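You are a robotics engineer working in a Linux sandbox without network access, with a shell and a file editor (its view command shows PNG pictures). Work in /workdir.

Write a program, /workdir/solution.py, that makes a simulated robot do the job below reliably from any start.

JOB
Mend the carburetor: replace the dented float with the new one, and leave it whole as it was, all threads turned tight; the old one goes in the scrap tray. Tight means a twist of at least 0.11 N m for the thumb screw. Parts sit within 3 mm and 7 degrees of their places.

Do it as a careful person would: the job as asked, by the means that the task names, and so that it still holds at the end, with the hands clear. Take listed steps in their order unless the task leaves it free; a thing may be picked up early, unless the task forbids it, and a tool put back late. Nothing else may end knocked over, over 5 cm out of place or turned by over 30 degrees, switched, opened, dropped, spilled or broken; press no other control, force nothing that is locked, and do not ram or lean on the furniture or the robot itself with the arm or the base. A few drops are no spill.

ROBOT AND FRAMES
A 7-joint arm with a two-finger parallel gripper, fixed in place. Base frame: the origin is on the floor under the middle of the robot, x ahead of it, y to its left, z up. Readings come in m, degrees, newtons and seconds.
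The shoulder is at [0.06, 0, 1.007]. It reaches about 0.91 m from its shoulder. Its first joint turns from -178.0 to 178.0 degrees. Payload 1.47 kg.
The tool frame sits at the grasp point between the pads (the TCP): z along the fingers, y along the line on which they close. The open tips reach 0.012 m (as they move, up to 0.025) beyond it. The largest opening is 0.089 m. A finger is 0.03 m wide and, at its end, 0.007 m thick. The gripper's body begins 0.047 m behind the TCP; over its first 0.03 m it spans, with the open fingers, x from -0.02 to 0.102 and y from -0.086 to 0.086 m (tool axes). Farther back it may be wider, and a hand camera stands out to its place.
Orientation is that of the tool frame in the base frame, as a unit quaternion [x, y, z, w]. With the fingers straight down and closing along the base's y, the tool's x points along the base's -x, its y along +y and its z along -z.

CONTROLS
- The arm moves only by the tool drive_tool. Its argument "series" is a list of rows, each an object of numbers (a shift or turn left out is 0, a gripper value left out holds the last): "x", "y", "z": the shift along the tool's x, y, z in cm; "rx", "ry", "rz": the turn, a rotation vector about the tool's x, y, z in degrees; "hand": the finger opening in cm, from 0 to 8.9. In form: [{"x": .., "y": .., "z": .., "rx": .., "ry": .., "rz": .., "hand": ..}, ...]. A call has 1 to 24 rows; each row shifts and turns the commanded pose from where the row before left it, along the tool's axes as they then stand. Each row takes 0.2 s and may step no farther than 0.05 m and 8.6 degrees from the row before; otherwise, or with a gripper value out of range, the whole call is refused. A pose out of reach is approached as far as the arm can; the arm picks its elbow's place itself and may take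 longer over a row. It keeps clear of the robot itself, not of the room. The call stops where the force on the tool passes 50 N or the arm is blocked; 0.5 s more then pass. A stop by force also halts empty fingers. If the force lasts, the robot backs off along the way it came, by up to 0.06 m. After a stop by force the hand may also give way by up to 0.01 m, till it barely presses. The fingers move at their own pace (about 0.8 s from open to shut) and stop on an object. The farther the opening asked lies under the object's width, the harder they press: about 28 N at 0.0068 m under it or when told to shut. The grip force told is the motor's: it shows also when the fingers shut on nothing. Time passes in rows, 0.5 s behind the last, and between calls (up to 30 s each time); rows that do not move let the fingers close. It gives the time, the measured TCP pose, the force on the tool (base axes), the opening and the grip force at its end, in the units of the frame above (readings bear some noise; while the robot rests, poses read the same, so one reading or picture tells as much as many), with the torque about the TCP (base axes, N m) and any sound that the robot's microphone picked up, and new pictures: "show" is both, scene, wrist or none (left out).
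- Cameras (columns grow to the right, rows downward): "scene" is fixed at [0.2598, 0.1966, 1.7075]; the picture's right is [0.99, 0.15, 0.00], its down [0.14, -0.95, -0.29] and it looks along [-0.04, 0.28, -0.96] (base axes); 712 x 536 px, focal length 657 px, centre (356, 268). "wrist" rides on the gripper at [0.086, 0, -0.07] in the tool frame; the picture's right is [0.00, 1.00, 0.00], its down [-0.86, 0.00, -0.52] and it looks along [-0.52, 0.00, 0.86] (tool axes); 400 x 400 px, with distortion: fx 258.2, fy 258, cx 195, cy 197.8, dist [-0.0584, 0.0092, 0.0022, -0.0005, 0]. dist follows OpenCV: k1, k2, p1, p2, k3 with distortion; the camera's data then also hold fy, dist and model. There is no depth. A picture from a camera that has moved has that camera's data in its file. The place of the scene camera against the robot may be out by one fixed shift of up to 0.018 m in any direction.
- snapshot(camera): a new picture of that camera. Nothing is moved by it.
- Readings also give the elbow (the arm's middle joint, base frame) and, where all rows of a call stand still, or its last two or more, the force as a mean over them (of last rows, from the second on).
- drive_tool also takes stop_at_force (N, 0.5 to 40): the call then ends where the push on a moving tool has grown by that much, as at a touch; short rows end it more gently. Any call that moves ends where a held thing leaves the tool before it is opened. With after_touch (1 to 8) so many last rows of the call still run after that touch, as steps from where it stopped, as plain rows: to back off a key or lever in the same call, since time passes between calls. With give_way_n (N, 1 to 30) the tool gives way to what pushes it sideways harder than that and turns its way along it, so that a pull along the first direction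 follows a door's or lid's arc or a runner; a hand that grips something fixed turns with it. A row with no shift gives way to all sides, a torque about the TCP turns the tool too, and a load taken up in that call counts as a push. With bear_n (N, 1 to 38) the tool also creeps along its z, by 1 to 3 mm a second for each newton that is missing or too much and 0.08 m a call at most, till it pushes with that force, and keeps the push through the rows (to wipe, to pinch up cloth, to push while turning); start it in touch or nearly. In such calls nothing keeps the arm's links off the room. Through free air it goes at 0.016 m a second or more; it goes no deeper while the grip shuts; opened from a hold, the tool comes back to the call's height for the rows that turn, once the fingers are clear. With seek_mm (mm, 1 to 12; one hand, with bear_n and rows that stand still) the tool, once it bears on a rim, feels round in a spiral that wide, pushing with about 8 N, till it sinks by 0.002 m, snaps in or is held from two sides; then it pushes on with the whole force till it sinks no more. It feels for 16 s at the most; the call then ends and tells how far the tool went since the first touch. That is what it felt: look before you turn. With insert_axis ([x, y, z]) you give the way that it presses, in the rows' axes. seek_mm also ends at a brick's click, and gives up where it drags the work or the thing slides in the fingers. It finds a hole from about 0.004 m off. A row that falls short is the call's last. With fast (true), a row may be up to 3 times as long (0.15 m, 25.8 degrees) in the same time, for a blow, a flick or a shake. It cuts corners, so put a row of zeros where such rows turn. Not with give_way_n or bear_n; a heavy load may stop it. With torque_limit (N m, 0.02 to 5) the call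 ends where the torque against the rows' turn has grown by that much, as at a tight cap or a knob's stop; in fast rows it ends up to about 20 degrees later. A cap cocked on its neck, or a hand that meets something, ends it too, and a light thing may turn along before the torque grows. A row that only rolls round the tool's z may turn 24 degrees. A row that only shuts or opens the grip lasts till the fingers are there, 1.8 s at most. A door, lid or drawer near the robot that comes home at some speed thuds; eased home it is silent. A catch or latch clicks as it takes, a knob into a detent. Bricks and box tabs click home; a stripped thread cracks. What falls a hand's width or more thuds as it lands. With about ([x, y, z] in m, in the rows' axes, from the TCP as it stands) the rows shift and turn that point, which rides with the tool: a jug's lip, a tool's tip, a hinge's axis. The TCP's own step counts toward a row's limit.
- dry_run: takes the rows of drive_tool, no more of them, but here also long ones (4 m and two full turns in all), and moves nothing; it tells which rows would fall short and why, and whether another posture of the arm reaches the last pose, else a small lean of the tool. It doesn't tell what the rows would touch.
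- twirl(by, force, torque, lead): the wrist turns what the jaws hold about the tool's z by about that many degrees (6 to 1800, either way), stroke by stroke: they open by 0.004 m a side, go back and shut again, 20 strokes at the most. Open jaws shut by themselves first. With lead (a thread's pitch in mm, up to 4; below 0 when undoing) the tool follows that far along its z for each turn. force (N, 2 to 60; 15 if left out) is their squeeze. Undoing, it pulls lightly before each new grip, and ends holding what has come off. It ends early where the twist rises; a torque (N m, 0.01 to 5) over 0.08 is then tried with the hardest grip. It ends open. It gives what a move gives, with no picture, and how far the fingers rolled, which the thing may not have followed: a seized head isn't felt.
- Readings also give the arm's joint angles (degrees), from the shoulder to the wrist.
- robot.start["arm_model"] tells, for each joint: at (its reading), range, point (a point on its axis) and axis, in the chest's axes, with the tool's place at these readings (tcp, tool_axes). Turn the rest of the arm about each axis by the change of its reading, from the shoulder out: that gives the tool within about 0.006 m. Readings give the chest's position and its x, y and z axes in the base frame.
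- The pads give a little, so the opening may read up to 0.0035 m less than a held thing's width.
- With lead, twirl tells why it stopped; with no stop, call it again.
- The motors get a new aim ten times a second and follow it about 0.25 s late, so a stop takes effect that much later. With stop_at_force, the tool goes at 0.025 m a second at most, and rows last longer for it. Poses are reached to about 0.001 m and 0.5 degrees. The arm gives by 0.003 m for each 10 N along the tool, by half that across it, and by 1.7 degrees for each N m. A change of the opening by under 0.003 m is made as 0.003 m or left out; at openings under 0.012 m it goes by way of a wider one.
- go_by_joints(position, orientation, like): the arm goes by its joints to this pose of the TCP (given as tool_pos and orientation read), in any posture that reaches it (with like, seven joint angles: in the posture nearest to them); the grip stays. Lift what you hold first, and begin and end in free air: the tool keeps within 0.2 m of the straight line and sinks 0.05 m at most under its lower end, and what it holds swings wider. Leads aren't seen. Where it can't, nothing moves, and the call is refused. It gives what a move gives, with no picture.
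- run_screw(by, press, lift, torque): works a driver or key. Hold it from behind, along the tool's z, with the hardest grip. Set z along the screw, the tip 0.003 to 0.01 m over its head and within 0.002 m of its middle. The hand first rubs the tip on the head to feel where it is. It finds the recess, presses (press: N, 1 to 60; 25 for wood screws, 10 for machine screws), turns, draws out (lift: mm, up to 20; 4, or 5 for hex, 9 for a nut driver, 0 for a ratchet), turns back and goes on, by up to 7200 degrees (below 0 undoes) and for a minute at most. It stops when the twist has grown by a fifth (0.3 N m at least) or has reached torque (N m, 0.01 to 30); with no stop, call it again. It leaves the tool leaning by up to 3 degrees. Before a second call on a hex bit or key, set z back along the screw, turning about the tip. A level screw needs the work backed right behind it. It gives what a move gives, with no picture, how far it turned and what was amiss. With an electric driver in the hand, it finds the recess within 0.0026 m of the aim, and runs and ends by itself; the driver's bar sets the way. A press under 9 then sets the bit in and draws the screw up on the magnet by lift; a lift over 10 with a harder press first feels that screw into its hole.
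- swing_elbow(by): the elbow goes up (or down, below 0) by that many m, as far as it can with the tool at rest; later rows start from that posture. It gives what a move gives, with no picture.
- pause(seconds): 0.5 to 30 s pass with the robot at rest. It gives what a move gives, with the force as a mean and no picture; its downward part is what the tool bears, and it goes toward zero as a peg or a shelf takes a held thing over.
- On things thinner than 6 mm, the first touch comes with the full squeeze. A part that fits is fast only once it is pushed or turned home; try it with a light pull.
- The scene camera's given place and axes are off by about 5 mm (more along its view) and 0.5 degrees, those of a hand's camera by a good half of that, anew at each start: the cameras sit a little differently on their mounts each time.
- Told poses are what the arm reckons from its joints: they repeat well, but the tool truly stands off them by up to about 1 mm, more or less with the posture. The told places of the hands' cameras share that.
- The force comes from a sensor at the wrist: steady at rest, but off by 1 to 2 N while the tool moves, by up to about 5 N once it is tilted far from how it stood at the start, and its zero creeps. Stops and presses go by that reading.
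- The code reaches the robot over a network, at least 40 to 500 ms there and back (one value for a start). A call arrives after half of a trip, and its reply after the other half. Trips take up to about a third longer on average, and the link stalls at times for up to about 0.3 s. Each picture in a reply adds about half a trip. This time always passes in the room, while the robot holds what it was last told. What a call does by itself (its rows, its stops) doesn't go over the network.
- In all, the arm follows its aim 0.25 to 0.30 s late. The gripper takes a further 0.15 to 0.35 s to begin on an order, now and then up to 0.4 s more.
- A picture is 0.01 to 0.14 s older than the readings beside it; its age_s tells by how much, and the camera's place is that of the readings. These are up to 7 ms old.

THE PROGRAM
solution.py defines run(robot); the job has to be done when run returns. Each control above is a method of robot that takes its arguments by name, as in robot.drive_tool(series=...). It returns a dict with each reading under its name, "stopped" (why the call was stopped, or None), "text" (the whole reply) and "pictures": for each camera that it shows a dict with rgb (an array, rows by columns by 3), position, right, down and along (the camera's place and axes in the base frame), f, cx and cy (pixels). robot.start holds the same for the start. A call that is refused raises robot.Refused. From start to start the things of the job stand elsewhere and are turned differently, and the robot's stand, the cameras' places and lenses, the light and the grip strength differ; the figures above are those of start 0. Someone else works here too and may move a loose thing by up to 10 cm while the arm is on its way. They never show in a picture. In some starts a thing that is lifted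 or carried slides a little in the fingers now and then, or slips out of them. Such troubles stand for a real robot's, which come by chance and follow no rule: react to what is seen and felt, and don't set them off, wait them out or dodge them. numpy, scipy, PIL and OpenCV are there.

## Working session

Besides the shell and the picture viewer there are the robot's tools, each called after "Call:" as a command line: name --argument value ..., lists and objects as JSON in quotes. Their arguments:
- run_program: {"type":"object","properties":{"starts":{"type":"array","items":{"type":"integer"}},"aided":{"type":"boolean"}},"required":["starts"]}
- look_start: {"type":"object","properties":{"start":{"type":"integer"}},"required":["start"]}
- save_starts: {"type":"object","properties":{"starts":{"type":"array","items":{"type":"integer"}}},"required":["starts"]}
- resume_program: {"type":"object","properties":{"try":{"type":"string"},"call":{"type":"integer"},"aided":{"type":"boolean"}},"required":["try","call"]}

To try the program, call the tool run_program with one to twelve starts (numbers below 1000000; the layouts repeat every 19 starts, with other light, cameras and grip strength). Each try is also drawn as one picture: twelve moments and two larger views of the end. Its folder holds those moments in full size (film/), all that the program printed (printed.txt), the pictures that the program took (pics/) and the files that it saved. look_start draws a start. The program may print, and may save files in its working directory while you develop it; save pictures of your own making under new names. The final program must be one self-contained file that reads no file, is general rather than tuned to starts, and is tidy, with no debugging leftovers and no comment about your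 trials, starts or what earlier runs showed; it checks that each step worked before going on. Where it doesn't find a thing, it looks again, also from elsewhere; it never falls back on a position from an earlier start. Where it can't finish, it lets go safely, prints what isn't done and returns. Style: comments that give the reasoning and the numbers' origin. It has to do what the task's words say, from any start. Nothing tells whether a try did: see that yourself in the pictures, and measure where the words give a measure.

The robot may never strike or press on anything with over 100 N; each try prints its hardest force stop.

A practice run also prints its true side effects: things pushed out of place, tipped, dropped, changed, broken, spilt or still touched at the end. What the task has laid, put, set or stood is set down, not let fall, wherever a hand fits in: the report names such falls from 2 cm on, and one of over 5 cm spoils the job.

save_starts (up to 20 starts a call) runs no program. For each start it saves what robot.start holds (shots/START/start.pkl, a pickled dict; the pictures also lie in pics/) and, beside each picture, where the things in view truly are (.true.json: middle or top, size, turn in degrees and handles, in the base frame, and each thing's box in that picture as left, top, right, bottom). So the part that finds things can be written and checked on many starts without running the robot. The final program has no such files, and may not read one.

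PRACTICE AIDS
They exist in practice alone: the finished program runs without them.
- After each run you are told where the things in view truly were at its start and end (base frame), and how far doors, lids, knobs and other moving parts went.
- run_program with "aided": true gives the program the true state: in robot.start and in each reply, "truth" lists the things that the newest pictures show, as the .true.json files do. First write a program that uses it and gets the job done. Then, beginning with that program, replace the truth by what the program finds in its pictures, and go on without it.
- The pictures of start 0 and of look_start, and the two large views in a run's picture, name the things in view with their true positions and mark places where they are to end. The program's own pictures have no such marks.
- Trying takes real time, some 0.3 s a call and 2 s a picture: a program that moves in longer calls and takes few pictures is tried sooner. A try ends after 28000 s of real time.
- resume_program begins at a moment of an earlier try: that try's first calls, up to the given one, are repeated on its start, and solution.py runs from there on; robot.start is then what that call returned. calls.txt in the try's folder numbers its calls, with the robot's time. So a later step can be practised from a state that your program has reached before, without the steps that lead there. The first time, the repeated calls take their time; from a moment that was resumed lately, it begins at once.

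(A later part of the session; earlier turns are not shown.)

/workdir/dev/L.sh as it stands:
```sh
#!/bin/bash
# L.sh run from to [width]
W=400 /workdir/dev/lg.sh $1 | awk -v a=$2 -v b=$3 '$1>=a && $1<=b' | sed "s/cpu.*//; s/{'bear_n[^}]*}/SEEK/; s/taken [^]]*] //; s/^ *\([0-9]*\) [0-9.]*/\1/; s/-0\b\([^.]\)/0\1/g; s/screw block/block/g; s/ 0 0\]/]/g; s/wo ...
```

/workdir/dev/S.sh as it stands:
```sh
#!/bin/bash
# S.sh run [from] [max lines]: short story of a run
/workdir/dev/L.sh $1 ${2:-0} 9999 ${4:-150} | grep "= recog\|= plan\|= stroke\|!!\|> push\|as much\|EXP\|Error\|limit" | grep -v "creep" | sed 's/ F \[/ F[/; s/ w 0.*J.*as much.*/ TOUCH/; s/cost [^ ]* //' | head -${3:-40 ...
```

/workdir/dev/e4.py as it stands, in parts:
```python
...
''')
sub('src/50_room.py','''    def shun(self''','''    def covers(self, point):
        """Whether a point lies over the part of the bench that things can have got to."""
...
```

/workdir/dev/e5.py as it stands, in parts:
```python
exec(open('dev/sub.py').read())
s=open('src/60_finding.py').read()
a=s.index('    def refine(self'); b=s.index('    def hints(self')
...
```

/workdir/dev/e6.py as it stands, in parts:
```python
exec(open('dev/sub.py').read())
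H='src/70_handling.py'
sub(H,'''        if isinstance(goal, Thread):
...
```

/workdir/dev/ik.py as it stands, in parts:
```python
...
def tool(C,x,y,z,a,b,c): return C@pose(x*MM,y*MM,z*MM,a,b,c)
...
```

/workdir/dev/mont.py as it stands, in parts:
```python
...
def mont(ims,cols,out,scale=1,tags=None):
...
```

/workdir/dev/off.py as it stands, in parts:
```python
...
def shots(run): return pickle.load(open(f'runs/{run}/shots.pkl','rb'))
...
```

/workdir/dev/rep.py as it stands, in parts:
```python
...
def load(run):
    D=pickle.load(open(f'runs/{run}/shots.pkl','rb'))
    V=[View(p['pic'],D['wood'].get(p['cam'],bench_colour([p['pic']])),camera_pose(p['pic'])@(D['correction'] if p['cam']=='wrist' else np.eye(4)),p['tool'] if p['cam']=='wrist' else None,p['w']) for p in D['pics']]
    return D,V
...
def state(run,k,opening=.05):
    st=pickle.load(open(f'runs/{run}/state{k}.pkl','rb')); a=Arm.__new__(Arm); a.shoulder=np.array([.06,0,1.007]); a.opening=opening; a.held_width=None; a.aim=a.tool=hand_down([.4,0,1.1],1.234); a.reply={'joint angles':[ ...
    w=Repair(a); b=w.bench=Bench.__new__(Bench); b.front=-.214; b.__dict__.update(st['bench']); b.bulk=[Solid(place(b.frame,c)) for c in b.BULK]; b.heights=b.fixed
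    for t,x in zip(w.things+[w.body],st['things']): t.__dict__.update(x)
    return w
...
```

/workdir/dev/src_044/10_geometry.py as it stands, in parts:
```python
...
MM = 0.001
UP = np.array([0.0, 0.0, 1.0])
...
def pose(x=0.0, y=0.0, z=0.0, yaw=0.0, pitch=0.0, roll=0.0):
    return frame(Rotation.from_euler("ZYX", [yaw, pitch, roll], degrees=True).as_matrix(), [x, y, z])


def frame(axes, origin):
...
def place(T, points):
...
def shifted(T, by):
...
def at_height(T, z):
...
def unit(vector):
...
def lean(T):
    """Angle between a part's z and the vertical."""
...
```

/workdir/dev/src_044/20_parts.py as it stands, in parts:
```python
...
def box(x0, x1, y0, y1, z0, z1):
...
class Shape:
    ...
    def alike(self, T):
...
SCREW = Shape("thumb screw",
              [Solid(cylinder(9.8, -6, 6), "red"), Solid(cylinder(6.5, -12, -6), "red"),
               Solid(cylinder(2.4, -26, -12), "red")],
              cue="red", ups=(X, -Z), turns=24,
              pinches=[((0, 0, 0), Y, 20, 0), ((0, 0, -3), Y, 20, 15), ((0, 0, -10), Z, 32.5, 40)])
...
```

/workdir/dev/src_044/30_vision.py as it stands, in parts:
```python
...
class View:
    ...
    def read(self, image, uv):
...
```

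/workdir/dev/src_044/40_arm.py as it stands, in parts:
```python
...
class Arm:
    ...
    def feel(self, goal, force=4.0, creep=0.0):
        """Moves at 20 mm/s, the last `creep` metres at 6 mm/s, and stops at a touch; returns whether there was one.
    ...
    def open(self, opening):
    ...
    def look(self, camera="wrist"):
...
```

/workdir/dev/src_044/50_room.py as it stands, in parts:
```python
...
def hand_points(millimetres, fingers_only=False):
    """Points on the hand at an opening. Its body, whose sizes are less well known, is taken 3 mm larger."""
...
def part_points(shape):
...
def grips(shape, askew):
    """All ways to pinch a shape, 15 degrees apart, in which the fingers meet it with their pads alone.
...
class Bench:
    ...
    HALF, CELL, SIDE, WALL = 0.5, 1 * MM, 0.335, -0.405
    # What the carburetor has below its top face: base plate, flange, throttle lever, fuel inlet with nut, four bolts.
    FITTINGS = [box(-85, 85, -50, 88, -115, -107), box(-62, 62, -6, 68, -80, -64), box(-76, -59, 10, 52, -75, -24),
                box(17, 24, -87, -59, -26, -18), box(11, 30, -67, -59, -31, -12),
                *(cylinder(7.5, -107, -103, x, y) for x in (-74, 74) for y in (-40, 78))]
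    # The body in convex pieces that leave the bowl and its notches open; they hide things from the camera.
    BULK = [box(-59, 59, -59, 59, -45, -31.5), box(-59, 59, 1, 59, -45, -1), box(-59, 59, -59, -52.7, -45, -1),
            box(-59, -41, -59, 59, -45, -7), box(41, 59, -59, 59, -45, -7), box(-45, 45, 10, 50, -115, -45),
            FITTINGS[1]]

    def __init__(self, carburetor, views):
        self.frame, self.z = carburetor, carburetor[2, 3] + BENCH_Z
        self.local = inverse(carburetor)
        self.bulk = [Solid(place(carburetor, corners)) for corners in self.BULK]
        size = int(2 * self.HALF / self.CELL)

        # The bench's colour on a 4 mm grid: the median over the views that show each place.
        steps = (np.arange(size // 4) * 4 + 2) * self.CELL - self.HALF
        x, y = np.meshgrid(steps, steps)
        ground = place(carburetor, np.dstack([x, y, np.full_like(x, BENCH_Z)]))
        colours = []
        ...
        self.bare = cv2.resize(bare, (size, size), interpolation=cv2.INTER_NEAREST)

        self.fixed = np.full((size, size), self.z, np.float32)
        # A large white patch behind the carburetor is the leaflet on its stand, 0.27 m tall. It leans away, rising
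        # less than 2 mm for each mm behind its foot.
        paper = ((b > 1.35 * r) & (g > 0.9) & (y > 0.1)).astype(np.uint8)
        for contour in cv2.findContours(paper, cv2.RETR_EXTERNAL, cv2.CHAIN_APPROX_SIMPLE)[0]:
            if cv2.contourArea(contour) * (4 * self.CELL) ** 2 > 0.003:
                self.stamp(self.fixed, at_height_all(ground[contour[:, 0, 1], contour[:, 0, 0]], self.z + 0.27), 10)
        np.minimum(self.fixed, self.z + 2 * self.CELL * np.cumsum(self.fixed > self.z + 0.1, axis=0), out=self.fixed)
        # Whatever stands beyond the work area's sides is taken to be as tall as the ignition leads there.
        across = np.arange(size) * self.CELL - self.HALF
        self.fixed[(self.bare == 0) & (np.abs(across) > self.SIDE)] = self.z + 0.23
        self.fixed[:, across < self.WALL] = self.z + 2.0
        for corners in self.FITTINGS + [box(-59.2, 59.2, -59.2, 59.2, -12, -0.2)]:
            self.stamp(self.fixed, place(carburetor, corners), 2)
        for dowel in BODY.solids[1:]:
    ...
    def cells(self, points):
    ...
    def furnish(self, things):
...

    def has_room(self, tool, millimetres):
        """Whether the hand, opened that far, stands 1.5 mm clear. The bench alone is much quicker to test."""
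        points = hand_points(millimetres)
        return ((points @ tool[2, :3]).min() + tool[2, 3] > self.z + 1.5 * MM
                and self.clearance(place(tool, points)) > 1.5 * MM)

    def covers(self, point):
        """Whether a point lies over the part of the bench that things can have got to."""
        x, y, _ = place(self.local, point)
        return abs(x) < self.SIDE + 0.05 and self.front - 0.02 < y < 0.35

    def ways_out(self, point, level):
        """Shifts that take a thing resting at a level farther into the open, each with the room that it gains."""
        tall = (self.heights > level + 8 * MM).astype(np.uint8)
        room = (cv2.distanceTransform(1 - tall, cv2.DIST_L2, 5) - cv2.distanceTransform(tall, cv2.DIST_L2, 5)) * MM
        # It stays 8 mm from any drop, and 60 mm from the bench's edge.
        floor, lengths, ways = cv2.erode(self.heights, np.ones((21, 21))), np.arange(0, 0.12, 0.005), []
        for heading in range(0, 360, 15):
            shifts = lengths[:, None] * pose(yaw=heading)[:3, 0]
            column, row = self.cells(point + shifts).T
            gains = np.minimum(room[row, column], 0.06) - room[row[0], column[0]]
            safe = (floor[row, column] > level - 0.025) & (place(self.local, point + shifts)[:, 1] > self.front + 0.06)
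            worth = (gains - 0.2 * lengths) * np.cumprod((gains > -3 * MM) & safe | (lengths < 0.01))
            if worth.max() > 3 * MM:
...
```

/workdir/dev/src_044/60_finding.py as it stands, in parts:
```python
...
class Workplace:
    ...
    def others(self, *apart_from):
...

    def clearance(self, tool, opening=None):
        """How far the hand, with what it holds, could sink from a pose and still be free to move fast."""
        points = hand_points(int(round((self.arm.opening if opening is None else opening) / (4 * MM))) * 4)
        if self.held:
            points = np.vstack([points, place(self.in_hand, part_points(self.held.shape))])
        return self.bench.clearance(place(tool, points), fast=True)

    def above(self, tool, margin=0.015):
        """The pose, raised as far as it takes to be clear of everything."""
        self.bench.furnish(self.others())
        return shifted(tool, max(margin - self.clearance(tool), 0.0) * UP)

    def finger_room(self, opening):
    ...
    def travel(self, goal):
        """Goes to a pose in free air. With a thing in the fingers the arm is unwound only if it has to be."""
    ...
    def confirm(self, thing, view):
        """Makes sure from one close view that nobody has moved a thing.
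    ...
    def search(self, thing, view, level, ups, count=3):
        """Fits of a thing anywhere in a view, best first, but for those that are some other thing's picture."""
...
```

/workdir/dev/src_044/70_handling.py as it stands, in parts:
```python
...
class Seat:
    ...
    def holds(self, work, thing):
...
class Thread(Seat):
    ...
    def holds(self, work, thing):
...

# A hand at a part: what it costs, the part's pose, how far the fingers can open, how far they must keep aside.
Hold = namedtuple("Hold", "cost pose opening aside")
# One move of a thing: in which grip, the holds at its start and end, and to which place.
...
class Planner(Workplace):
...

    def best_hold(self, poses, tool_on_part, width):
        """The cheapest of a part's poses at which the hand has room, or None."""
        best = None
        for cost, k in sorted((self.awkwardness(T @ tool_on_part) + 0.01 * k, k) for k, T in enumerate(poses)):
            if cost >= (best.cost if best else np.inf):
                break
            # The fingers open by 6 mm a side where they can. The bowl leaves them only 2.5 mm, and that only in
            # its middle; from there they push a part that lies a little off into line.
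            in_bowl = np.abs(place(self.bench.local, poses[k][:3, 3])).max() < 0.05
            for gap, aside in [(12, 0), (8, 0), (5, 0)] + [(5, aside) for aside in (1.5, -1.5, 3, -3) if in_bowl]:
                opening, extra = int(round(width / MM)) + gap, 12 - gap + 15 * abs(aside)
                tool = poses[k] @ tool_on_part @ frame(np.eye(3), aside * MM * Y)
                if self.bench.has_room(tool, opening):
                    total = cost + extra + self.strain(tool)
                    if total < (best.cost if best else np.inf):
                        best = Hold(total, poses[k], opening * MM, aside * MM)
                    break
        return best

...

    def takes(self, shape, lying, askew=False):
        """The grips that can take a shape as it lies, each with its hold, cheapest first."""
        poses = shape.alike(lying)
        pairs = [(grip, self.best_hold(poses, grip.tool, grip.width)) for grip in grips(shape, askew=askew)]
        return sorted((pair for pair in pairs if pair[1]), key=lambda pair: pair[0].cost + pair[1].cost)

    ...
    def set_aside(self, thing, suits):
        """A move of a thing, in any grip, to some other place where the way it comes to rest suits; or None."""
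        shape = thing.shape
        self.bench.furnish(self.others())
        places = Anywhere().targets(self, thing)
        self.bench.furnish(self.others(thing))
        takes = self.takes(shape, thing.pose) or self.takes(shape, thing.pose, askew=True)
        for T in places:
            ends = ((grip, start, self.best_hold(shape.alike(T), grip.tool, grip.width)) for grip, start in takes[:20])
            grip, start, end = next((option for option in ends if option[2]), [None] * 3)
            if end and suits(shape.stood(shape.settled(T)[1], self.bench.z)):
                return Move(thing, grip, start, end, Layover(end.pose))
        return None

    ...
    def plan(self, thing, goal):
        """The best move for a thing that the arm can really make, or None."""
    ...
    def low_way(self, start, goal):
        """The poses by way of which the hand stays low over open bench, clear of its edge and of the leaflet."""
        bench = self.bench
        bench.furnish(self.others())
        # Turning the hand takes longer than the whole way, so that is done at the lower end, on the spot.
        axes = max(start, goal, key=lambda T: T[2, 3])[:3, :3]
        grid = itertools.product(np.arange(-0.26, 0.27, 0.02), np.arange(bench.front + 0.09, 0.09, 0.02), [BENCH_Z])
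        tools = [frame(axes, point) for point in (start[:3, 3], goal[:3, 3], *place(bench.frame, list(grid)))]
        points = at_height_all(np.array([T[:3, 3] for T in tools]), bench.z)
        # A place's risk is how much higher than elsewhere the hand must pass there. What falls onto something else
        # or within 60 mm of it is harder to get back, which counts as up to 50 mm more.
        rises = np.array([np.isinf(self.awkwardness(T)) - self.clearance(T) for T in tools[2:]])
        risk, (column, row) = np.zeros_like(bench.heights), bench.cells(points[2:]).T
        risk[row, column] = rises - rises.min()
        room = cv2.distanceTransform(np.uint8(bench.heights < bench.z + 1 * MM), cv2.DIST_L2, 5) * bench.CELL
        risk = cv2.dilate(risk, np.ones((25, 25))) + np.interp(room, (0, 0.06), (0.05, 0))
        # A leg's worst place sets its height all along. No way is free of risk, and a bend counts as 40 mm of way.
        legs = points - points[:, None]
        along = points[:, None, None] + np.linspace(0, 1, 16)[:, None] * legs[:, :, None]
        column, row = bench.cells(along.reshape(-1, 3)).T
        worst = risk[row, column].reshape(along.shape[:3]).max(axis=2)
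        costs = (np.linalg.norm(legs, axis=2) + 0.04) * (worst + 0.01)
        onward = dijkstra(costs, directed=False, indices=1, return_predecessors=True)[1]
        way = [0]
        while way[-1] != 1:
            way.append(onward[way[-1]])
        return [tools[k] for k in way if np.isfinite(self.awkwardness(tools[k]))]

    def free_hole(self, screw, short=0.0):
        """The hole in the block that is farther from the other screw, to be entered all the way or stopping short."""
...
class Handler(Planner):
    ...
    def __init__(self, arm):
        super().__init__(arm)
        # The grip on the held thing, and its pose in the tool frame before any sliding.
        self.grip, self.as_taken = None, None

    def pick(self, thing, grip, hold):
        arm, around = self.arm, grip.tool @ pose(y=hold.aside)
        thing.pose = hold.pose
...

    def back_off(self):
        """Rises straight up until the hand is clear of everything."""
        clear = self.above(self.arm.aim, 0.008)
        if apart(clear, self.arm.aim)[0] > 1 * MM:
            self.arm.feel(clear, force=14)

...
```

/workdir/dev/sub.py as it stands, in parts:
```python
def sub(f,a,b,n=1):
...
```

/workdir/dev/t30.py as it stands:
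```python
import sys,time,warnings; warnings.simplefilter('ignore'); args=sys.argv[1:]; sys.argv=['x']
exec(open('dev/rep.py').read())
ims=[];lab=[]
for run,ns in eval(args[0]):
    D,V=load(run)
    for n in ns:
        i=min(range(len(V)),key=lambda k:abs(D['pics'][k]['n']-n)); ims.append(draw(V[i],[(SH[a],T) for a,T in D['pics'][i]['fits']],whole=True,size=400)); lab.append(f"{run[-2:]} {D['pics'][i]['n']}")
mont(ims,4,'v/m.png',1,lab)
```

```bash
cd /workdir && dev/S.sh 044_start124 274 70 130 | grep -v "> push\|plan screw Seat None" | tail -32; awk '$1>=99 && $1<=124' runs/044_start124/log.txt | cut -c1-150; OMP_NUM_THREADS=1 timeout 560 python3 -u dev/t30.py "[('044_start124',[128,136,178,196,213,234,274,735])]"
```

```text
294 = stroke screw [78.6 176.9 -85.9 | 60.2 0 -160][154.7 221.2 -85.9 | 60.2 0 -160] 
311 = recognise screw [92.2 220.6 -105.2 | 98 -90 -83] 0.86 
311 = stroke screw [89.5 178.9 -85.9 | 75.2 0 -160][172.7 262.7 -85.9 | 75.2 0 -160] 
330 = recognise screw [92.5 225.8 -105.2 | 98.2 -90 -71.7] 0.89 
330 = stroke screw [132.3 258.2 -82.8 | 30.2 15 -160][111.1 177.9 -82.8 | 30.2 15 -160] 
351 = recognise screw [86.8 205.7 -105.2 | 95 -90 -111] 0.74 
351 = stroke screw [68.6 174.2 -86.8 | -44.8 0 180][149 221 -86.8 | -44.8 0 180] 
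371 = recognise screw [89.8 228.2 -105.2 | 96.5 -90 -108.5] 0.80 
371 = stroke screw [131.3 248.3 -82.6 | 120.2 -45 -160][108.8 163.2 -82.6 | 120.2 -45 -160] 
392 = recognise screw [92.3 225.6 -105.2 | 96.9 -90 -172.5] 0.83 
392 = stroke screw [129.8 249.4 -82.8 | 30.2 15 -160][108.6 169.1 -82.8 | 30.2 15 -160] 
413 = recognise screw [90.8 223.7 -105.2 | 97.8 -90 161.9] 0.80 
413 = stroke screw [127.4 244.3 -82.8 | 30.2 15 -160][106.2 164 -82.8 | 30.2 15 -160] 
432 = recognise screw [89.8 223.6 -105.2 | 98 -90 160.3] 0.77 
432 = stroke screw [131.3 237.5 -82.8 | 30.2 15 -160][85 156.7 -82.8 | 30.2 15 -160] 
450 = recognise screw [88.7 220.1 -105.2 | 98.8 -90 133.4] 0.85 
450 = stroke screw [129.4 232.7 -82.8 | 30.2 15 -160][85.7 156.3 -82.8 | 30.2 15 -160] 
468 = recognise screw [85.5 217.9 -105.2 | 98.2 -90 121.1] 0.81 
468 = stroke screw [52.8 181.2 -81.7 | -179.8 -30 160][132.9 202.9 -81.7 | -179.8 -30 160] 
488 = recognise screw [85.8 218.1 -105.2 | 97 -90 121.1] 0.80 
488 = stroke screw [127.5 232.3 -82.8 | 30.2 15 -160][83.8 156 -82.8 | 30.2 15 -160] 
493 !! bring screw Seat Trouble the screw could not be brought to its place
508 = recognise screw [78.4 199.8 -105.2 | 96.1 -90 67.9] 0.86 
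519 = recognise screw [78.4 199.8 -105.2 | 95.9 -90 68] 0.90 
519 = stroke screw [36.5 164.7 -83.7 | 45.2 -15 180][116.6 186.4 -83.7 | 45.2 -15 180] 
537 = recognise screw [79.6 201.4 -105.2 | 96.1 -90 76.6] 0.93 
537 = stroke screw [41.9 167.4 -83.7 | 165.2 -15 -180][122 189.2 -83.7 | 165.2 -15 -180] 
555 = recognise screw [82 205.8 -105.2 | 94.2 -90 96.4] 0.91 
555 = stroke screw [40.2 173.7 -81.9 | -44.8 0 180][120.3 195.5 -81.9 | -44.8 0 180] 
575 = recognise screw [94.9 216.7 -105.2 | 96.3 -90 148.5] 0.97 
575 = stroke screw [70.6 170.7 -85.9 | 60.2 0 -160][142.3 212.5 -85.9 | 60.2 0 -160] 
593 = recognise screw [102.6 235.2 -105.2 | 95.1 -90 -107.1] 0.93 
  99  488.1     drive 18  [-49.1 -40.3 45.2 | 150.5 0.3 -179.8] F [-0.2, 0.0, 0.2] w 0.0198 J 15 5 22 126 -3 49 -21  
 100  489.4     drive 3 {'stop_at_force': 14} [-49.0 -40.4 57.6 | 150.1 0.3 -180.0] F [0.0, -0.2, -0.3] w 0.0198 J 15 4 22 125 -2 51 -21  
 100  489.4   > put Seat
 103  490.8     drive 1  [-49.1 -40.9 64.7 | 150.1 0.3 -180.0] F [-0.5, -0.1, -0.6] w 0.0198 J 15 3 22 125 -2 52 -21  
 106  492.9     drive 6  [59.8 -120.1 54.2 | 150.1 0.3 -180.0] F [-0.3, 0.0, 0.0] w 0.0198 J 14 -21 17 151 8 50 -35  
 107  494.1     drive 3  [59.6 -119.4 -3.7 | 150.6 0.1 179.9] F [-0.1, -0.1, -0.2] w 0.0198 J 14 -13 18 155 6 37 -34  
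 110  495.6     drive 3  [119.6 -119.4 -13.8 | 150.1 0.1 179.9] F [-0.6, 0.0, -0.3] w 0.0198 J 10 -16 12 161 6 35 -43  
 111  496.5     drive 1  [120.3 -119.6 -20.1 | 150.1 0.0 -180.0] F [-0.3, -0.3, -0.2] w 0.0198 J 10 -15 12 161 5 34 -42  
 114  498.6     drive 6  [239.7 -79.0 -20.0 | 150.1 0.1 179.9] F [-0.4, -0.1, -0.3] w 0.0198 J -0 -11 -1 157 -1 34 -61  
 117  500.6     drive 5  [258.9 40.7 -20.6 | 150.1 0.1 179.9] F [-0.3, -0.2, -0.2] w 0.0198 J -1 10 -2 133 1 37 -64  
 120  502.7     drive 6  [145.7 95.0 -20.0 | 150.6 0.0 -180.0] F [-0.3, 0.1, -0.4] w 0.0198 J 8 19 2 119 -1 42 -50  
 123  504.5     drive 8  [146.7 94.9 -19.9 | 119.2 -0.1 -179.9] F [-0.3, -0.1, 0.1] w 0.0 J 12 19 -2 119 1 42 -20 stopped in row 5: the held thing lef
 123  504.5   !! put Seat Trouble it slipped out of the fingers
 123  504.5   > locate thumb screw
```

View /workdir/v/m.png

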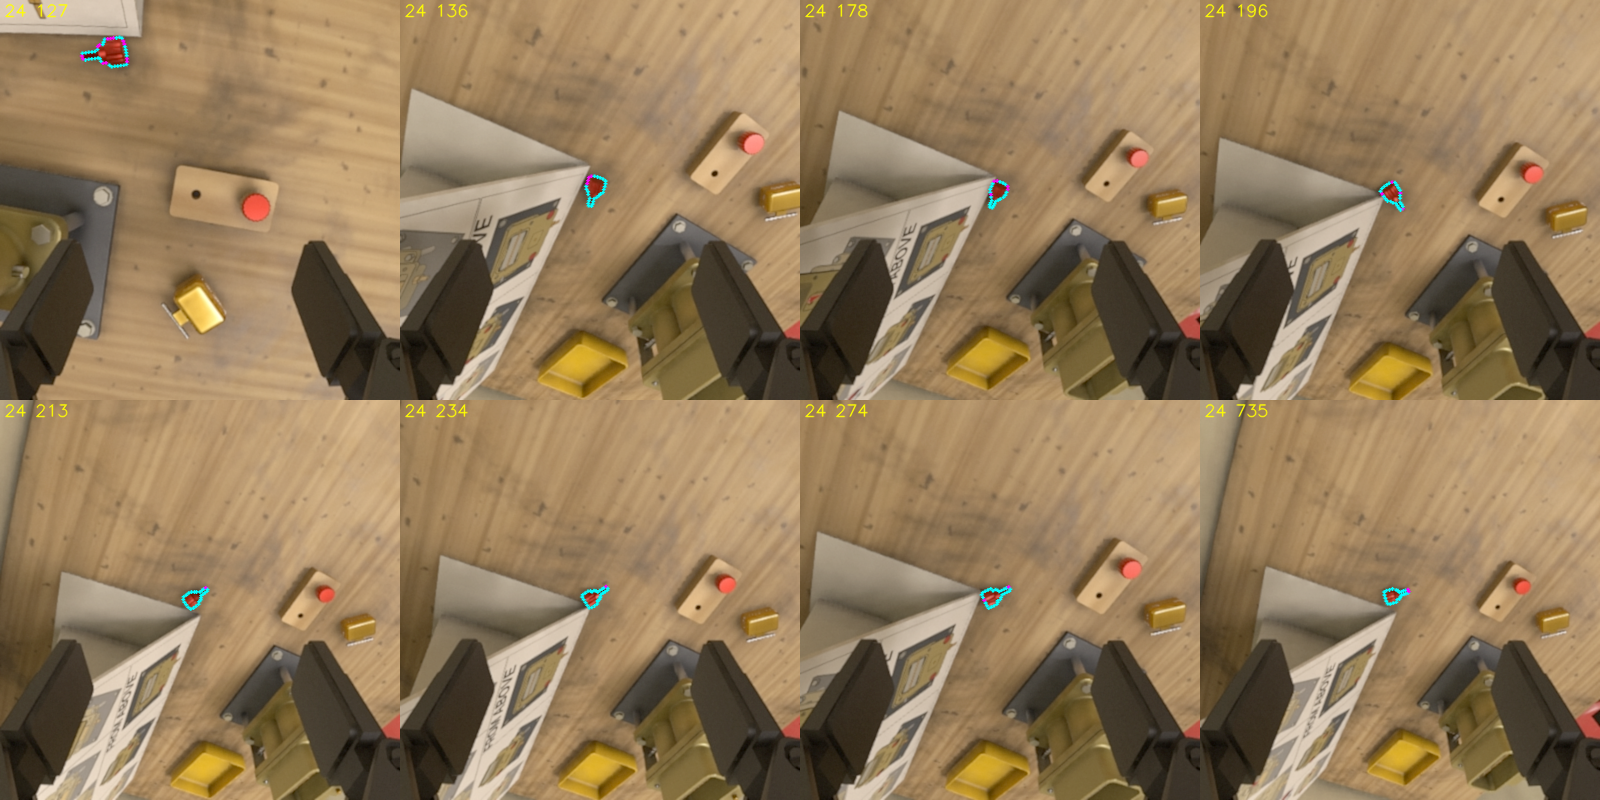

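```bash
cd /workdir && cat > dev/t43.py <<'EOF'
import re,glob,numpy as np
R=[]
for f in sorted(glob.glob('runs/0*_start*/log.txt')):
    drop=None; held=None
    for l in open(f):
        m=re.search(r'> pick (.*)',l)
        if m: held=m.group(1).strip()
        m=re.search(r'(INJECT drop[^[]*|drive \d+ [^[]*)\[(\S+) (\S+) (\S+) \|',l)
        if m and ('INJECT' in l or 'left the tool' in l) and held=='thumb screw' and drop is None:
            drop=[float(x) for x in m.groups()[1:]]+['I' if 'INJECT' in l else 'N']
        m=re.search(r'= recognise thumb screw \[(\S+) (\S+) (\S+) \|.*\] (\S+)',l)
        if drop and m and float(m.group(4))>.55:
            p=[float(x) for x in m.groups()[:3]]; R.append((drop[2]+115-43,f[5:8]+f[14:17].strip('/l'),drop,p)); drop=None
        if drop and 'Lost' in l: R.append((drop[2]+115-43,f[5:8]+f[14:17].strip('/l'),drop,None)); drop=None
for h,r,d,p in sorted(R,key=lambda x:x[0]):
    print('h%3d'%h,r,d[3],'(%4d,%4d)'%tuple(d[:2]),'->','LOST' if p is None else '(%4d,%4d,%4d) d=%d'%(*p,np.hypot(p[0]-d[0],p[1]-d[1])))
EOF
python3 dev/t43.py; python3 - <<'EOF'
import json,glob
f=sorted(glob.glob('/workdir/shots/*/*.true.json')+glob.glob('/workdir/shots/*/pics/*.true.json'))[:3]
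for x in f:
    t=json.load(open(x)); t=t['things'] if isinstance(t,dict) else t
    print([e for e in t if e['name']=='leaflet'])
EOF
```

```text
[]
[]
[{'name': 'leaflet', 'centre': [0.765, -0.072, 0.853], 'size': [0.42, 0.193, 0.265], 'yaw': -87.0, 'tilt': 0, 'foot_top_z': [0.72, 0.985], 'box': [223, 21, 470, 209]}]Traceback (most recent call last):
  File "/workdir/dev/t43.py", line 12, in <module>
    if drop and m and float(m.group(4))>.55:
                      ~~~~~^^^^^^^^^^^^
ValueError: could not convert string to float: 'cpu'
```

```bash
cd /workdir && sed -i 's/\\|\.\*\\\] (\\S+)/\\|[^]]*\\] ([0-9.]+)/' dev/t43.py && python3 dev/t43.py; cat > dev/t44.py <<'EOF'
# the leaflet in the map against its true place
import sys,time,warnings; warnings.simplefilter('ignore'); args=sys.argv[1:]; sys.argv=['x']
exec(open('dev/rep.py').read())
ims=[];lab=[]
for run in sorted(glob.glob('runs/044_start*')):
    run=run[5:]; D=pickle.load(open(f'runs/{run}/shots.pkl','rb')); w=state(run,1); b=w.bench
    L=next(e for p in D['pics'] for e in ((p['truth']['things'] if isinstance(p['truth'],dict) else p['truth']) or []) if e['name']=='leaflet')
    T=pose(*L['centre'][:2],b.z,yaw=L['yaw']); sx,sy,_=np.array(L['size'])/2
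    P=b.cells(place(T,[(-sx,-sy,0),(sx,-sy,0),(sx,sy,0),(-sx,sy,0)]))
    im=cv2.cvtColor(np.clip(255-(b.fixed-b.z)*500-60*(b.fixed>b.z+.001),0,255).astype(np.uint8),cv2.COLOR_GRAY2BGR)
    cv2.polylines(im,[P],True,(0,0,255),2)
    gaps=[]
    for s in np.linspace(0.02,.98,7):
        q=P[0]+s*(P[1]-P[0]); col=b.fixed[600:,int(q[0])]>b.z+.001; gaps.append(int(q[1]-600-col.argmax()) if col.any() else None)
    print(run,L['size'],P[:2]-500,gaps) if 0 else print(run[-3:],L['size'],(P[:2]-500).ravel(),gaps)
    ims.append(cv2.resize(im[550:1000,100:900][::-1,:,::-1],(400,225))); lab.append(run[-3:])
mont(ims,4,'v/m.png',1,lab)
EOF
sed -i '2i import glob' dev/t44.py; OMP_NUM_THREADS=1 timeout 560 python3 -u dev/t44.py
```

```text
h 19 02744 N (-174, -25) -> (-163,  16,-105) d=43
h 52 03896 N ( 120,-114) -> ( 112, -66,-109) d=48
h 52 02462 N ( 192,  94) -> LOST
h 52 044124 N ( 146,  94) -> (  67, 192,-105) d=125
h 55 043120 N ( 153,  95) -> ( 321,-118,-105) d=272
h 62 03895 N ( -50,-115) -> ( -50,-116, -89) d=1
h 66 044125 N (  65,-120) -> (  96,-156,-109) d=47
h 69 02744 N ( 175, -18) -> ( 176, -28,-109) d=10
h 73 03998 N ( 128, -54) -> ( 129, -87,-103) d=32
h 81 043110 N ( 139, -63) -> ( 223,  -7,-105) d=100
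h 88 02745 N ( 154, -48) -> (  -5, -86,-109) d=165
h132 02744 N (  89, -12) -> ( 246, -32,-105) d=158
h132 03997 N ( -42, -99) -> ( -46, -85, -89) d=14
h133 02461 N ( 131, -37) -> ( 124, -34,-105) d=7
h133 02665 N ( 121,  26) -> ( 403,  79,-105) d=287
h133 043115 N (  98, -28) -> (  61, -21, -98) d=37
h134 02743 N (-306, -34) -> (-309, -35,-105) d=3
h137 02743 N (  50, -55) -> ( 363, -13,-105) d=315
h140 0189 N ( 150,  96) -> LOST
h141 03183 N (  90,   1) -> ( 110,  10,-104) d=21
h149 03182 N (  29, -45) -> LOST
h151 043120 N ( 260, -19) -> ( 289, -63,-105) d=53
h155 043120 N ( 102,  -3) -> (  92,  -7, -89) d=11
h164 0188 N ( 109,  68) -> LOST
h175 02744 N ( 130, -49) -> ( 221, -70,-109) d=92
115 [0.42, 0.193, 0.265] [-203  192  217  213] [4, 5, 6, 7, 7, 8, 7]
116 [0.42, 0.193, 0.265] [-290  239  126  182] [3, 5, 5, 6, 7, 8, 7]
119 [0.42, 0.193, 0.265] [-323  214   97  222] [6, 7, 7, 7, 7, 6, 4]
120 [0.42, 0.193, 0.265] [-74 131 338 212] [8, 10, 10, 10, 11, 11, 10]
121 [0.42, 0.193, 0.265] [-290  175  121  261] [8, 10, 9, 9, 7, 7, 5]
122 [0.42, 0.193, 0.265] [-285  213  135  198] [8, 9, 9, 9, 9, 8, 6]
123 [0.42, 0.193, 0.265] [-232  212  187  243] [4, 7, 7, 8, 9, 9, 8]
124 [0.42, 0.193, 0.265] [-333  156   84  209] [1, 4, 5, 5, 6, 7, 7]
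125 [0.42, 0.193, 0.265] [-253  191  165  227] [3, 6, 7, 8, 8, 8, 7]
126 [0.42, 0.193, 0.265] [-286  265  131  212] [8, 9, 8, 8, 8, 6, 5]
127 [0.42, 0.193, 0.265] [-302  234  118  248] [6, 8, 9, 10, 10, 10, 8]
128 [0.42, 0.193, 0.265] [-253  166  164  216] [7, 8, 8, 7, 7, 7, 6]
```

View /workdir/v/m.png

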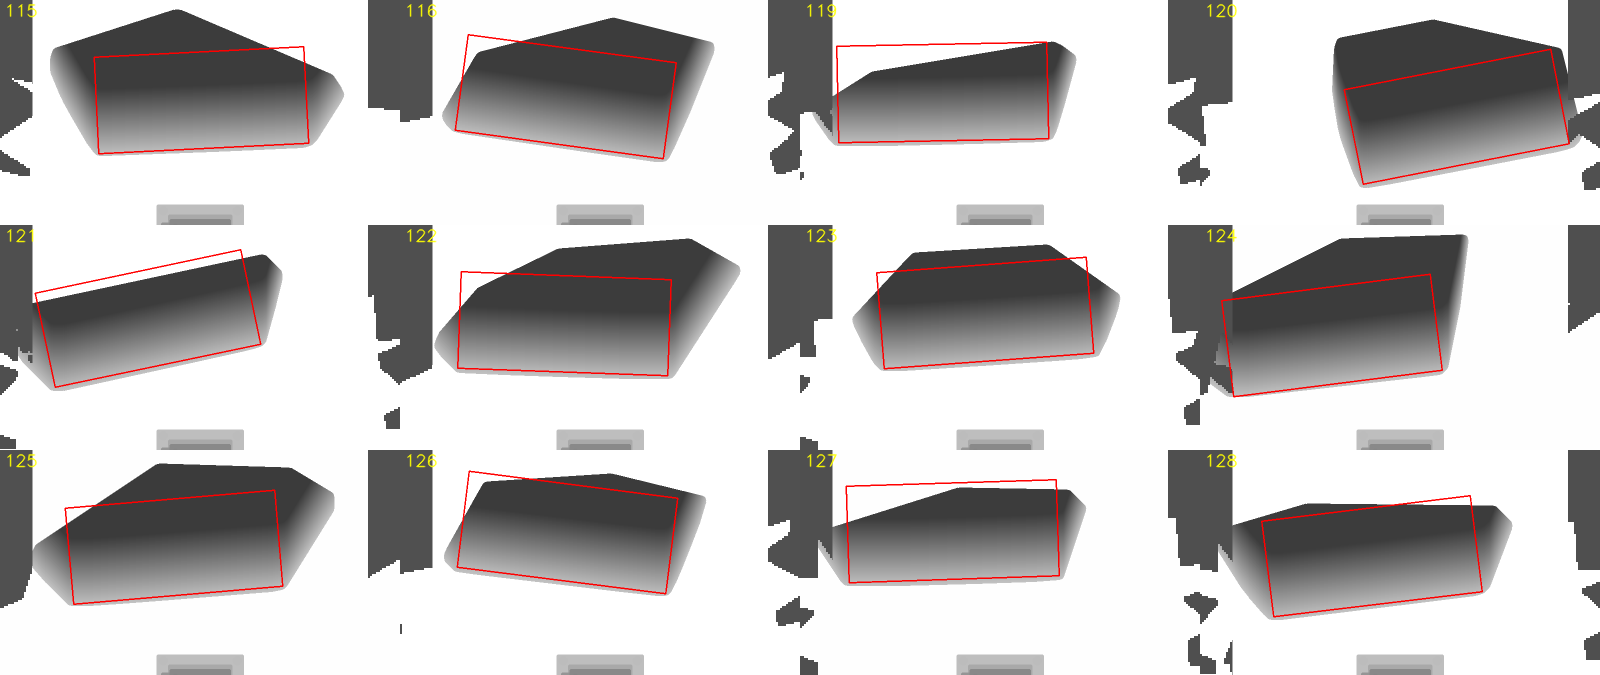

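```bash
cd /workdir && cat > /tmp/e.py <<'EOF'
exec(open('dev/sub.py').read())
# leaflet
sub('src/50_room.py',"self.z + 0.27), 10)","self.z + 0.27), 5)")
# the cave
sub('src/50_room.py','''            FITTINGS[1]]

''','''            FITTINGS[1]]
    # Free space under the overhanging bowl, 1.5 mm short of all around it: over the base plate, and in front of it.
    CAVES = [box(-64, 64, -64, -9, -105.5, -47), box(-64, 64, -64, -52, -113.5, -47), box(8, 33, -90, -52, -113.5, -47)]

''')
sub('src/50_room.py','''    def has_room(self, tool, millimetres):
        """Whether the hand, opened that far, stands 1.5 mm clear. The bench alone is much quicker to test."""
        points = hand_points(millimetres)
        return ((points @ tool[2, :3]).min() + tool[2, 3] > self.z + 1.5 * MM
                and self.clearance(place(tool, points)) > 1.5 * MM)
''','''    def has_room(self, tool, millimetres):
        """Whether the hand, opened that far, stands 1.5 mm clear. The bench alone is much quicker to test."""
        points = hand_points(millimetres)
        return ((points @ tool[2, :3]).min() + tool[2, 3] > self.z + 1.5 * MM
                and self.clearance(place(tool, points)) > 1.5 * MM)

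    def sheltered(self, points):
        """Which of the points are under the bowl."""
        local = place(self.local, points)
        return np.any([((cave[0] < local) & (local < cave[-1])).all(axis=1) for cave in self.CAVES], axis=0)

    @staticmethod
    def drawn_back(tool, share=1.0):
        """A slanted hand, drawn back level and in the plane of its pads; by 50 mm it is out from under the bowl."""
        level = unit(np.cross(UP, tool[:3, 1]))
        return shifted(tool, -share * np.copysign(0.05, level @ tool[:3, 2]) * level)

    def can_slide_in(self, tool, millimetres):
        """Whether the hand can come down beside the bowl, and slide in under it from there."""
        way = (place(self.drawn_back(tool, share), hand_points(millimetres)) for share in np.arange(0, 1, 0.1))
        return (self.has_room(self.drawn_back(tool), millimetres)
                and all(self.clearance(points[~self.sheltered(points)]) > 1.5 * MM for points in way))
''')
sub('src/60_finding.py','''    def clearance(self, tool, opening=None):
        """How far the hand, with what it holds, could sink from a pose and still be free to move fast."""
        points = hand_points(int(round((self.arm.opening if opening is None else opening) / (4 * MM))) * 4)
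        if self.held:
            points = np.vstack([points, place(self.in_hand, part_points(self.held.shape))])
        return self.bench.clearance(place(tool, points), fast=True)

    def above(self, tool, margin=0.015):
        """The pose, raised as far as it takes to be clear of everything."""
        self.bench.furnish(self.others())
        return shifted(tool, max(margin - self.clearance(tool), 0.0) * UP)
''','''    def hand_at(self, tool, opening=None):
        """Points on the hand and on what it holds."""
        points = hand_points(int(round((self.arm.opening if opening is None else opening) / (4 * MM))) * 4)
        if self.held:
            points = np.vstack([points, place(self.in_hand, part_points(self.held.shape))])
        return place(tool, points)

    def clearance(self, tool, opening=None):
        """How far the hand, with what it holds, could sink from a pose and still be free to move fast."""
        return self.bench.clearance(self.hand_at(tool, opening), fast=True)

    def above(self, tool, margin=0.015):
        """The pose, raised as far as it takes to be clear of everything."""
        self.bench.furnish(self.others())
        return shifted(tool, max(margin - self.clearance(tool), 0.0) * UP)
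''')
sub('src/70_handling.py','''# A hand at a part: what it costs, the part's pose, how far the fingers can open, how far they must keep aside.
Hold = namedtuple("Hold", "cost pose opening aside")''','''# A hand at a part: what it costs, the part's pose, how far the fingers can open, how far they must keep aside,
# and whether they have to slide in under the bowl.
Hold = namedtuple("Hold", "cost pose opening aside under")''')
sub('src/70_handling.py','''    def best_hold(self, poses, tool_on_part, width):
        """The cheapest of a part's poses at which the hand has room, or None."""
        best = None
''','''    def best_hold(self, poses, tool_on_part, width, under=False):
        """The cheapest of a part's poses at which the hand has room, or None."""
        best, has_room = None, self.bench.can_slide_in if under else self.bench.has_room
''')
sub('src/70_handling.py','''                if self.bench.has_room(tool, opening):
                    total''','''                if has_room(tool, opening):
                    total''')
sub('src/70_handling.py',"Hold(total, poses[k], opening * MM, aside * MM)","Hold(total, poses[k], opening * MM, aside * MM, under)")
sub('src/70_handling.py','''    def takes(self, shape, lying, askew=False):
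        """The grips that can take a shape as it lies, each with its hold, cheapest first."""
        poses = shape.alike(lying)
        pairs = [(grip, self.best_hold(poses, grip.tool, grip.width)) for grip in grips(shape, askew=askew)]
''','''    def takes(self, shape, lying, askew=False, under=False):
        """The grips that can take a shape as it lies, each with its hold, cheapest first."""
        poses = shape.alike(lying)
        pairs = [(grip, self.best_hold(poses, grip.tool, grip.width, under)) for grip in grips(shape, askew=askew)]
''')
sub('src/70_handling.py','''        takes = self.takes(shape, thing.pose) or self.takes(shape, thing.pose, askew=True)
''','''        kinds = itertools.product((False, True), repeat=2)
        takes = next(filter(None, (self.takes(shape, thing.pose, askew, under) for under, askew in kinds)), [])
''')
# routes
sub('src/70_handling.py','''        risk = cv2.dilate(risk, np.ones((25, 25))) + np.interp(room, (0, 0.06), (0.05, 0))
        # A leg's worst place sets its height all along. No way is free of risk, and a bend counts as 40 mm of way.
''','''        # What falls down the air horn's throat is lost. No place is free of risk, least of all for a screw: it rolls.
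        risk += 0.3 * (bench.heights > bench.frame[2, 3] + 0.03) + (0.08 if self.held.shape is SCREW else 0.02)
        risk = cv2.dilate(risk, np.ones((25, 25))) + np.interp(room, (0, 0.06), (0.05, 0))
        # A leg's worst place sets its height all along, and a bend counts as 40 mm of way.
''')
sub('src/70_handling.py',"(np.linalg.norm(legs, axis=2) + 0.04) * (worst + 0.01)","(np.linalg.norm(legs, axis=2) + 0.04) * worst")
EOF
python3 /tmp/e.py; awk 'length>120' src/*.py; grep -n "def pick" -A56 src/70_handling.py | head -70
```

```text
347:    def pick(self, thing, grip, hold):
348-        arm, around = self.arm, grip.tool @ pose(y=hold.aside)
349-        thing.pose = hold.pose
350-        self.set_fingers(hold.opening)
351-        self.travel(self.above(thing.pose @ around))
352-        self.confirm(thing, arm.look())
353-        goal = thing.pose @ around
354-        arm.feel(at_height(goal, arm.aim[2, 3]))
355-        if arm.feel(goal, force=5):
356-            # A touch just short of the goal is what the thing lies on.
357-            if arm.tool[2, 3] > goal[2, 3] + 2.5 * MM:
358-                thing.known = False
359-                raise Missed(f"the hand met something beside the {thing.shape.name}")
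360-            arm.feel(shifted(arm.aim, 0.5 * MM * UP), force=14)
361-        self.confirm(thing, arm.look())
362-        goal = at_height(thing.pose @ around, arm.aim[2, 3])
363-        if apart(arm.tool, goal)[0] > 1 * MM:
364-            arm.feel(goal, force=5)
365-
366-        arm.shut()
367-        if not grip.width - 4 * MM < arm.opening < grip.width + 2.5 * MM:
368-            thing.known = False
369-            arm.open(hold.opening)
370-            raise Missed(f"the fingers did not close on the {thing.shape.name}")
371-        threaded = self.threaded(thing)
372-        if threaded:
373-            # Twirling also brings the tool's axis onto the screw's.
374-            self.unscrew(thing)
375-            thing.pose = arm.tool @ inverse(grip.tool)
376-        # The pads square the part up and centre it between them; its place along them stays as it was seen.
377-        self.held, self.grip, arm.held_width = thing, grip, grip.width
378-        self.in_hand = inverse(grip.tool)
379-        self.in_hand[[0, 2], 3] = (inverse(arm.tool) @ thing.pose)[[0, 2], 3]
380-        self.as_taken = self.in_hand
381-        if threaded:
382-            # Twirling leaves the hand wound up. It is turned back while the screw's tip is still in the air horn.
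383-            arm.move(frame(goal[:3, :3], arm.tool[:3, 3]))
384-        # A part that catches on something pulls; the air horn alone weighs 4.4 N.
385-        taken_at = arm.aim
386-        if arm.feel(self.above(arm.aim, 0.008), force=14):
387-            arm.feel(taken_at, force=14)
388-            thing.known = False
389-            self.let_go(hold.opening)
390-            raise Missed(f"the {thing.shape.name} is caught")
391-
392-    def push_out(self, thing):
393-        """Pushes a thing that cannot be gripped where it lies."""
394-        arm, stroke = self.arm, None if self.threaded(thing) else self.stroke(thing)
395-        if stroke is None:
396-            raise OutOfReach(f"there is no way to take the {thing.shape.name}")
397-        self.set_fingers(0.0)
398-        with suppress(OutOfReach):
399-            self.travel(self.above(stroke[0]))
400-            if not arm.feel(stroke[0], force=5) and not arm.feel(stroke[1], force=8):
401-                return
402-        self.unreachable.append(stroke[0])
403-
```

```bash
cd /workdir && cp dev/src_044/60_finding.py src/60_finding.py && cat > /tmp/e.py <<'EOF'
exec(open('dev/sub.py').read())
sub('src/50_room.py','''    def drawn_back(tool, share=1.0):
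        """A slanted hand, drawn back level and in the plane of its pads; by 50 mm it is out from under the bowl."""
        level = unit(np.cross(UP, tool[:3, 1]))
        return shifted(tool, -share * np.copysign(0.05, level @ tool[:3, 2]) * level)

    def can_slide_in(self, tool, millimetres):
        """Whether the hand can come down beside the bowl, and slide in under it from there."""
        way = (place(self.drawn_back(tool, share), hand_points(millimetres)) for share in np.arange(0, 1, 0.1))
        return (self.has_room(self.drawn_back(tool), millimetres)
                and all(self.clearance(points[~self.sheltered(points)]) > 1.5 * MM for points in way))
''','''    def drawn_back(tool, length):
        """A slanted hand, drawn back level and in the plane of its pads."""
        level = unit(np.cross(UP, tool[:3, 1]))
        return shifted(tool, -np.copysign(length, level @ tool[:3, 2]) * level)

    def can_slide_in(self, tool, millimetres, length):
        """Whether the hand can come down that far before a pose, slide in under the bowl, and leave 5 mm higher."""
        way = (place(self.drawn_back(tool, back), hand_points(millimetres)) + rise * UP
               for back in np.arange(0, length, 4 * MM) for rise in (0, 5 * MM))
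        return (self.has_room(self.drawn_back(tool, length), millimetres)
                and all(self.clearance(points[~self.sheltered(points)]) > 1.5 * MM for points in way))
''')
sub('src/70_handling.py','''# and whether they have to slide in under the bowl.
Hold = namedtuple("Hold", "cost pose opening aside under")''','''# and how far they have to slide in under the bowl.
Hold = namedtuple("Hold", "cost pose opening aside slide")''')
sub('src/70_handling.py',"tool_on_part, width, under=False):","tool_on_part, width, slide=0.0):")
sub('src/70_handling.py',"        best, has_room = None, self.bench.can_slide_in if under else self.bench.has_room\n","        best = None\n")
sub('src/70_handling.py',"                if has_room(tool, opening):\n","                if self.bench.can_slide_in(tool, opening, slide):\n")
sub('src/70_handling.py',"aside * MM, under)","aside * MM, slide)")
sub('src/70_handling.py',"askew=False, under=False):","askew=False, slide=0.0):")
sub('src/70_handling.py',"grip.width, under)) for","grip.width, slide)) for")
sub('src/70_handling.py','''        kinds = itertools.product((False, True), repeat=2)
        takes = next(filter(None, (self.takes(shape, thing.pose, askew, under) for under, askew in kinds)), [])
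''','''        takes = next(filter(None, (self.takes(shape, thing.pose, askew, slide)
                                   for slide in (0.0, 0.02, 0.04) for askew in (False, True))), [])
''')
sub('src/70_handling.py','''        self.grip, self.as_taken = None, None
''','''        self.grip, self.as_taken = None, None
        # While the fingers are under the bowl: the pose by way of which they come out.
        self.way_out = None
''')
sub('src/70_handling.py','''        self.travel(self.above(thing.pose @ around))
        self.confirm(thing, arm.look())
        goal = thing.pose @ around
''','''        self.travel(self.above(self.bench.drawn_back(thing.pose @ around, hold.slide)))
        self.confirm(thing, arm.look())
        goal = self.bench.drawn_back(thing.pose @ around, hold.slide)
''')
sub('src/70_handling.py','''        goal = at_height(thing.pose @ around, arm.aim[2, 3])
''','''        self.way_out = shifted(arm.aim, 5 * MM * UP) if hold.slide else None
        goal = at_height(thing.pose @ around, arm.aim[2, 3])
''')
sub('src/70_handling.py','''        # A part that catches on something pulls;''','''        self.slide_out()
        # A part that catches on something pulls;''')
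sub('src/70_handling.py','''    def back_off(self):
        """Rises straight up until the hand is clear of everything."""
''','''    def slide_out(self):
        """Comes out from under the bowl, if it is there; high enough to pass over the base plate's bolts."""
        if self.way_out is not None:
            self.arm.feel(at_height(self.arm.aim, self.way_out[2, 3]), force=14)
            self.arm.feel(self.way_out, force=14)
            self.way_out = None

    def back_off(self):
        """Rises straight up until the hand is clear of everything."""
        self.slide_out()
''')
EOF
python3 /tmp/e.py; awk 'length>120' src/*.py; dev/build.sh
cat > dev/t45.py <<'EOF'
# which lying screws near the carburetor have a plan
import sys,time,warnings; warnings.simplefilter('ignore'); args=sys.argv[1:]; sys.argv=['x']
exec(open('dev/rep.py').read())
from multiprocessing import Pool
def one(a):
    run,x,y,z,yaw=a; w=state(run,1); t=w.screws[0]
    t.pose=w.bench.frame@pose(x*MM,y*MM,z*MM,yaw=yaw,pitch=-90); t0=time.time()
    m=w.plan(t,w.free_hole(t))
    return a,(None if m is None else (type(m.goal).__name__[:3],int(m.start.slide*1000),int(180-lean(m.start.pose@m.grip.tool)))),round(time.time()-t0,1)
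if __name__=='__main__':
    with Pool(int(args[1]) if len(args)>1 else 4) as p:
        for r in p.imap(one,eval(args[0])): print(*r)
EOF
nproc; OMP_NUM_THREADS=1 timeout 560 python3 -u dev/t45.py "[('044_start115',x,y,z,yaw) for x,y,z in [(62,-22,-98),(40,-46,-98),(50,-25,-98),(-50,-25,-98),(0,-45,-98),(0,-60,-105),(-30,-60,-105),(70,20,-98)] for yaw in (0,90,180,270)]"
```

```text
2385 lines
2
('044_start115', 62, -22, -98, 0) None 93.8
('044_start115', 62, -22, -98, 90) None 100.5
('044_start115', 62, -22, -98, 180) None 78.5
('044_start115', 62, -22, -98, 270) None 101.2
('044_start115', 40, -46, -98, 0) None 82.9
('044_start115', 40, -46, -98, 90) None 80.2
('044_start115', 40, -46, -98, 180) None 65.7
('044_start115', 40, -46, -98, 270) None 78.9
('044_start115', 50, -25, -98, 0) None 84.8
('044_start115', 50, -25, -98, 90) None 84.2
('044_start115', 50, -25, -98, 180) None 65.0
('044_start115', 50, -25, -98, 270) None 87.5
('044_start115', -50, -25, -98, 0) None 60.0
('044_start115', -50, -25, -98, 90) None 70.5
('044_start115', -50, -25, -98, 180) None 59.5
('044_start115', -50, -25, -98, 270) None 72.9
('044_start115', 0, -45, -98, 0) None 58.0
('044_start115', 0, -45, -98, 90) None 67.4
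('044_start115', 0, -45, -98, 180) None 57.7
('044_start115', 0, -45, -98, 270) None 66.6
('044_start115', 0, -60, -105, 0) None 31.4
('044_start115', 0, -60, -105, 90) None 37.6
('044_start115', 0, -60, -105, 180) None 30.3
('044_start115', 0, -60, -105, 270) None 38.2
('044_start115', -30, -60, -105, 0) None 31.4
('044_start115', -30, -60, -105, 90) None 38.2
('044_start115', -30, -60, -105, 180) None 31.6
('044_start115', -30, -60, -105, 270) None 38.9
('044_start115', 70, 20, -98, 0) None 80.3
('044_start115', 70, 20, -98, 90) None 81.3
('044_start115', 70, 20, -98, 180) None 66.4
('044_start115', 70, 20, -98, 270) None 69.7
```

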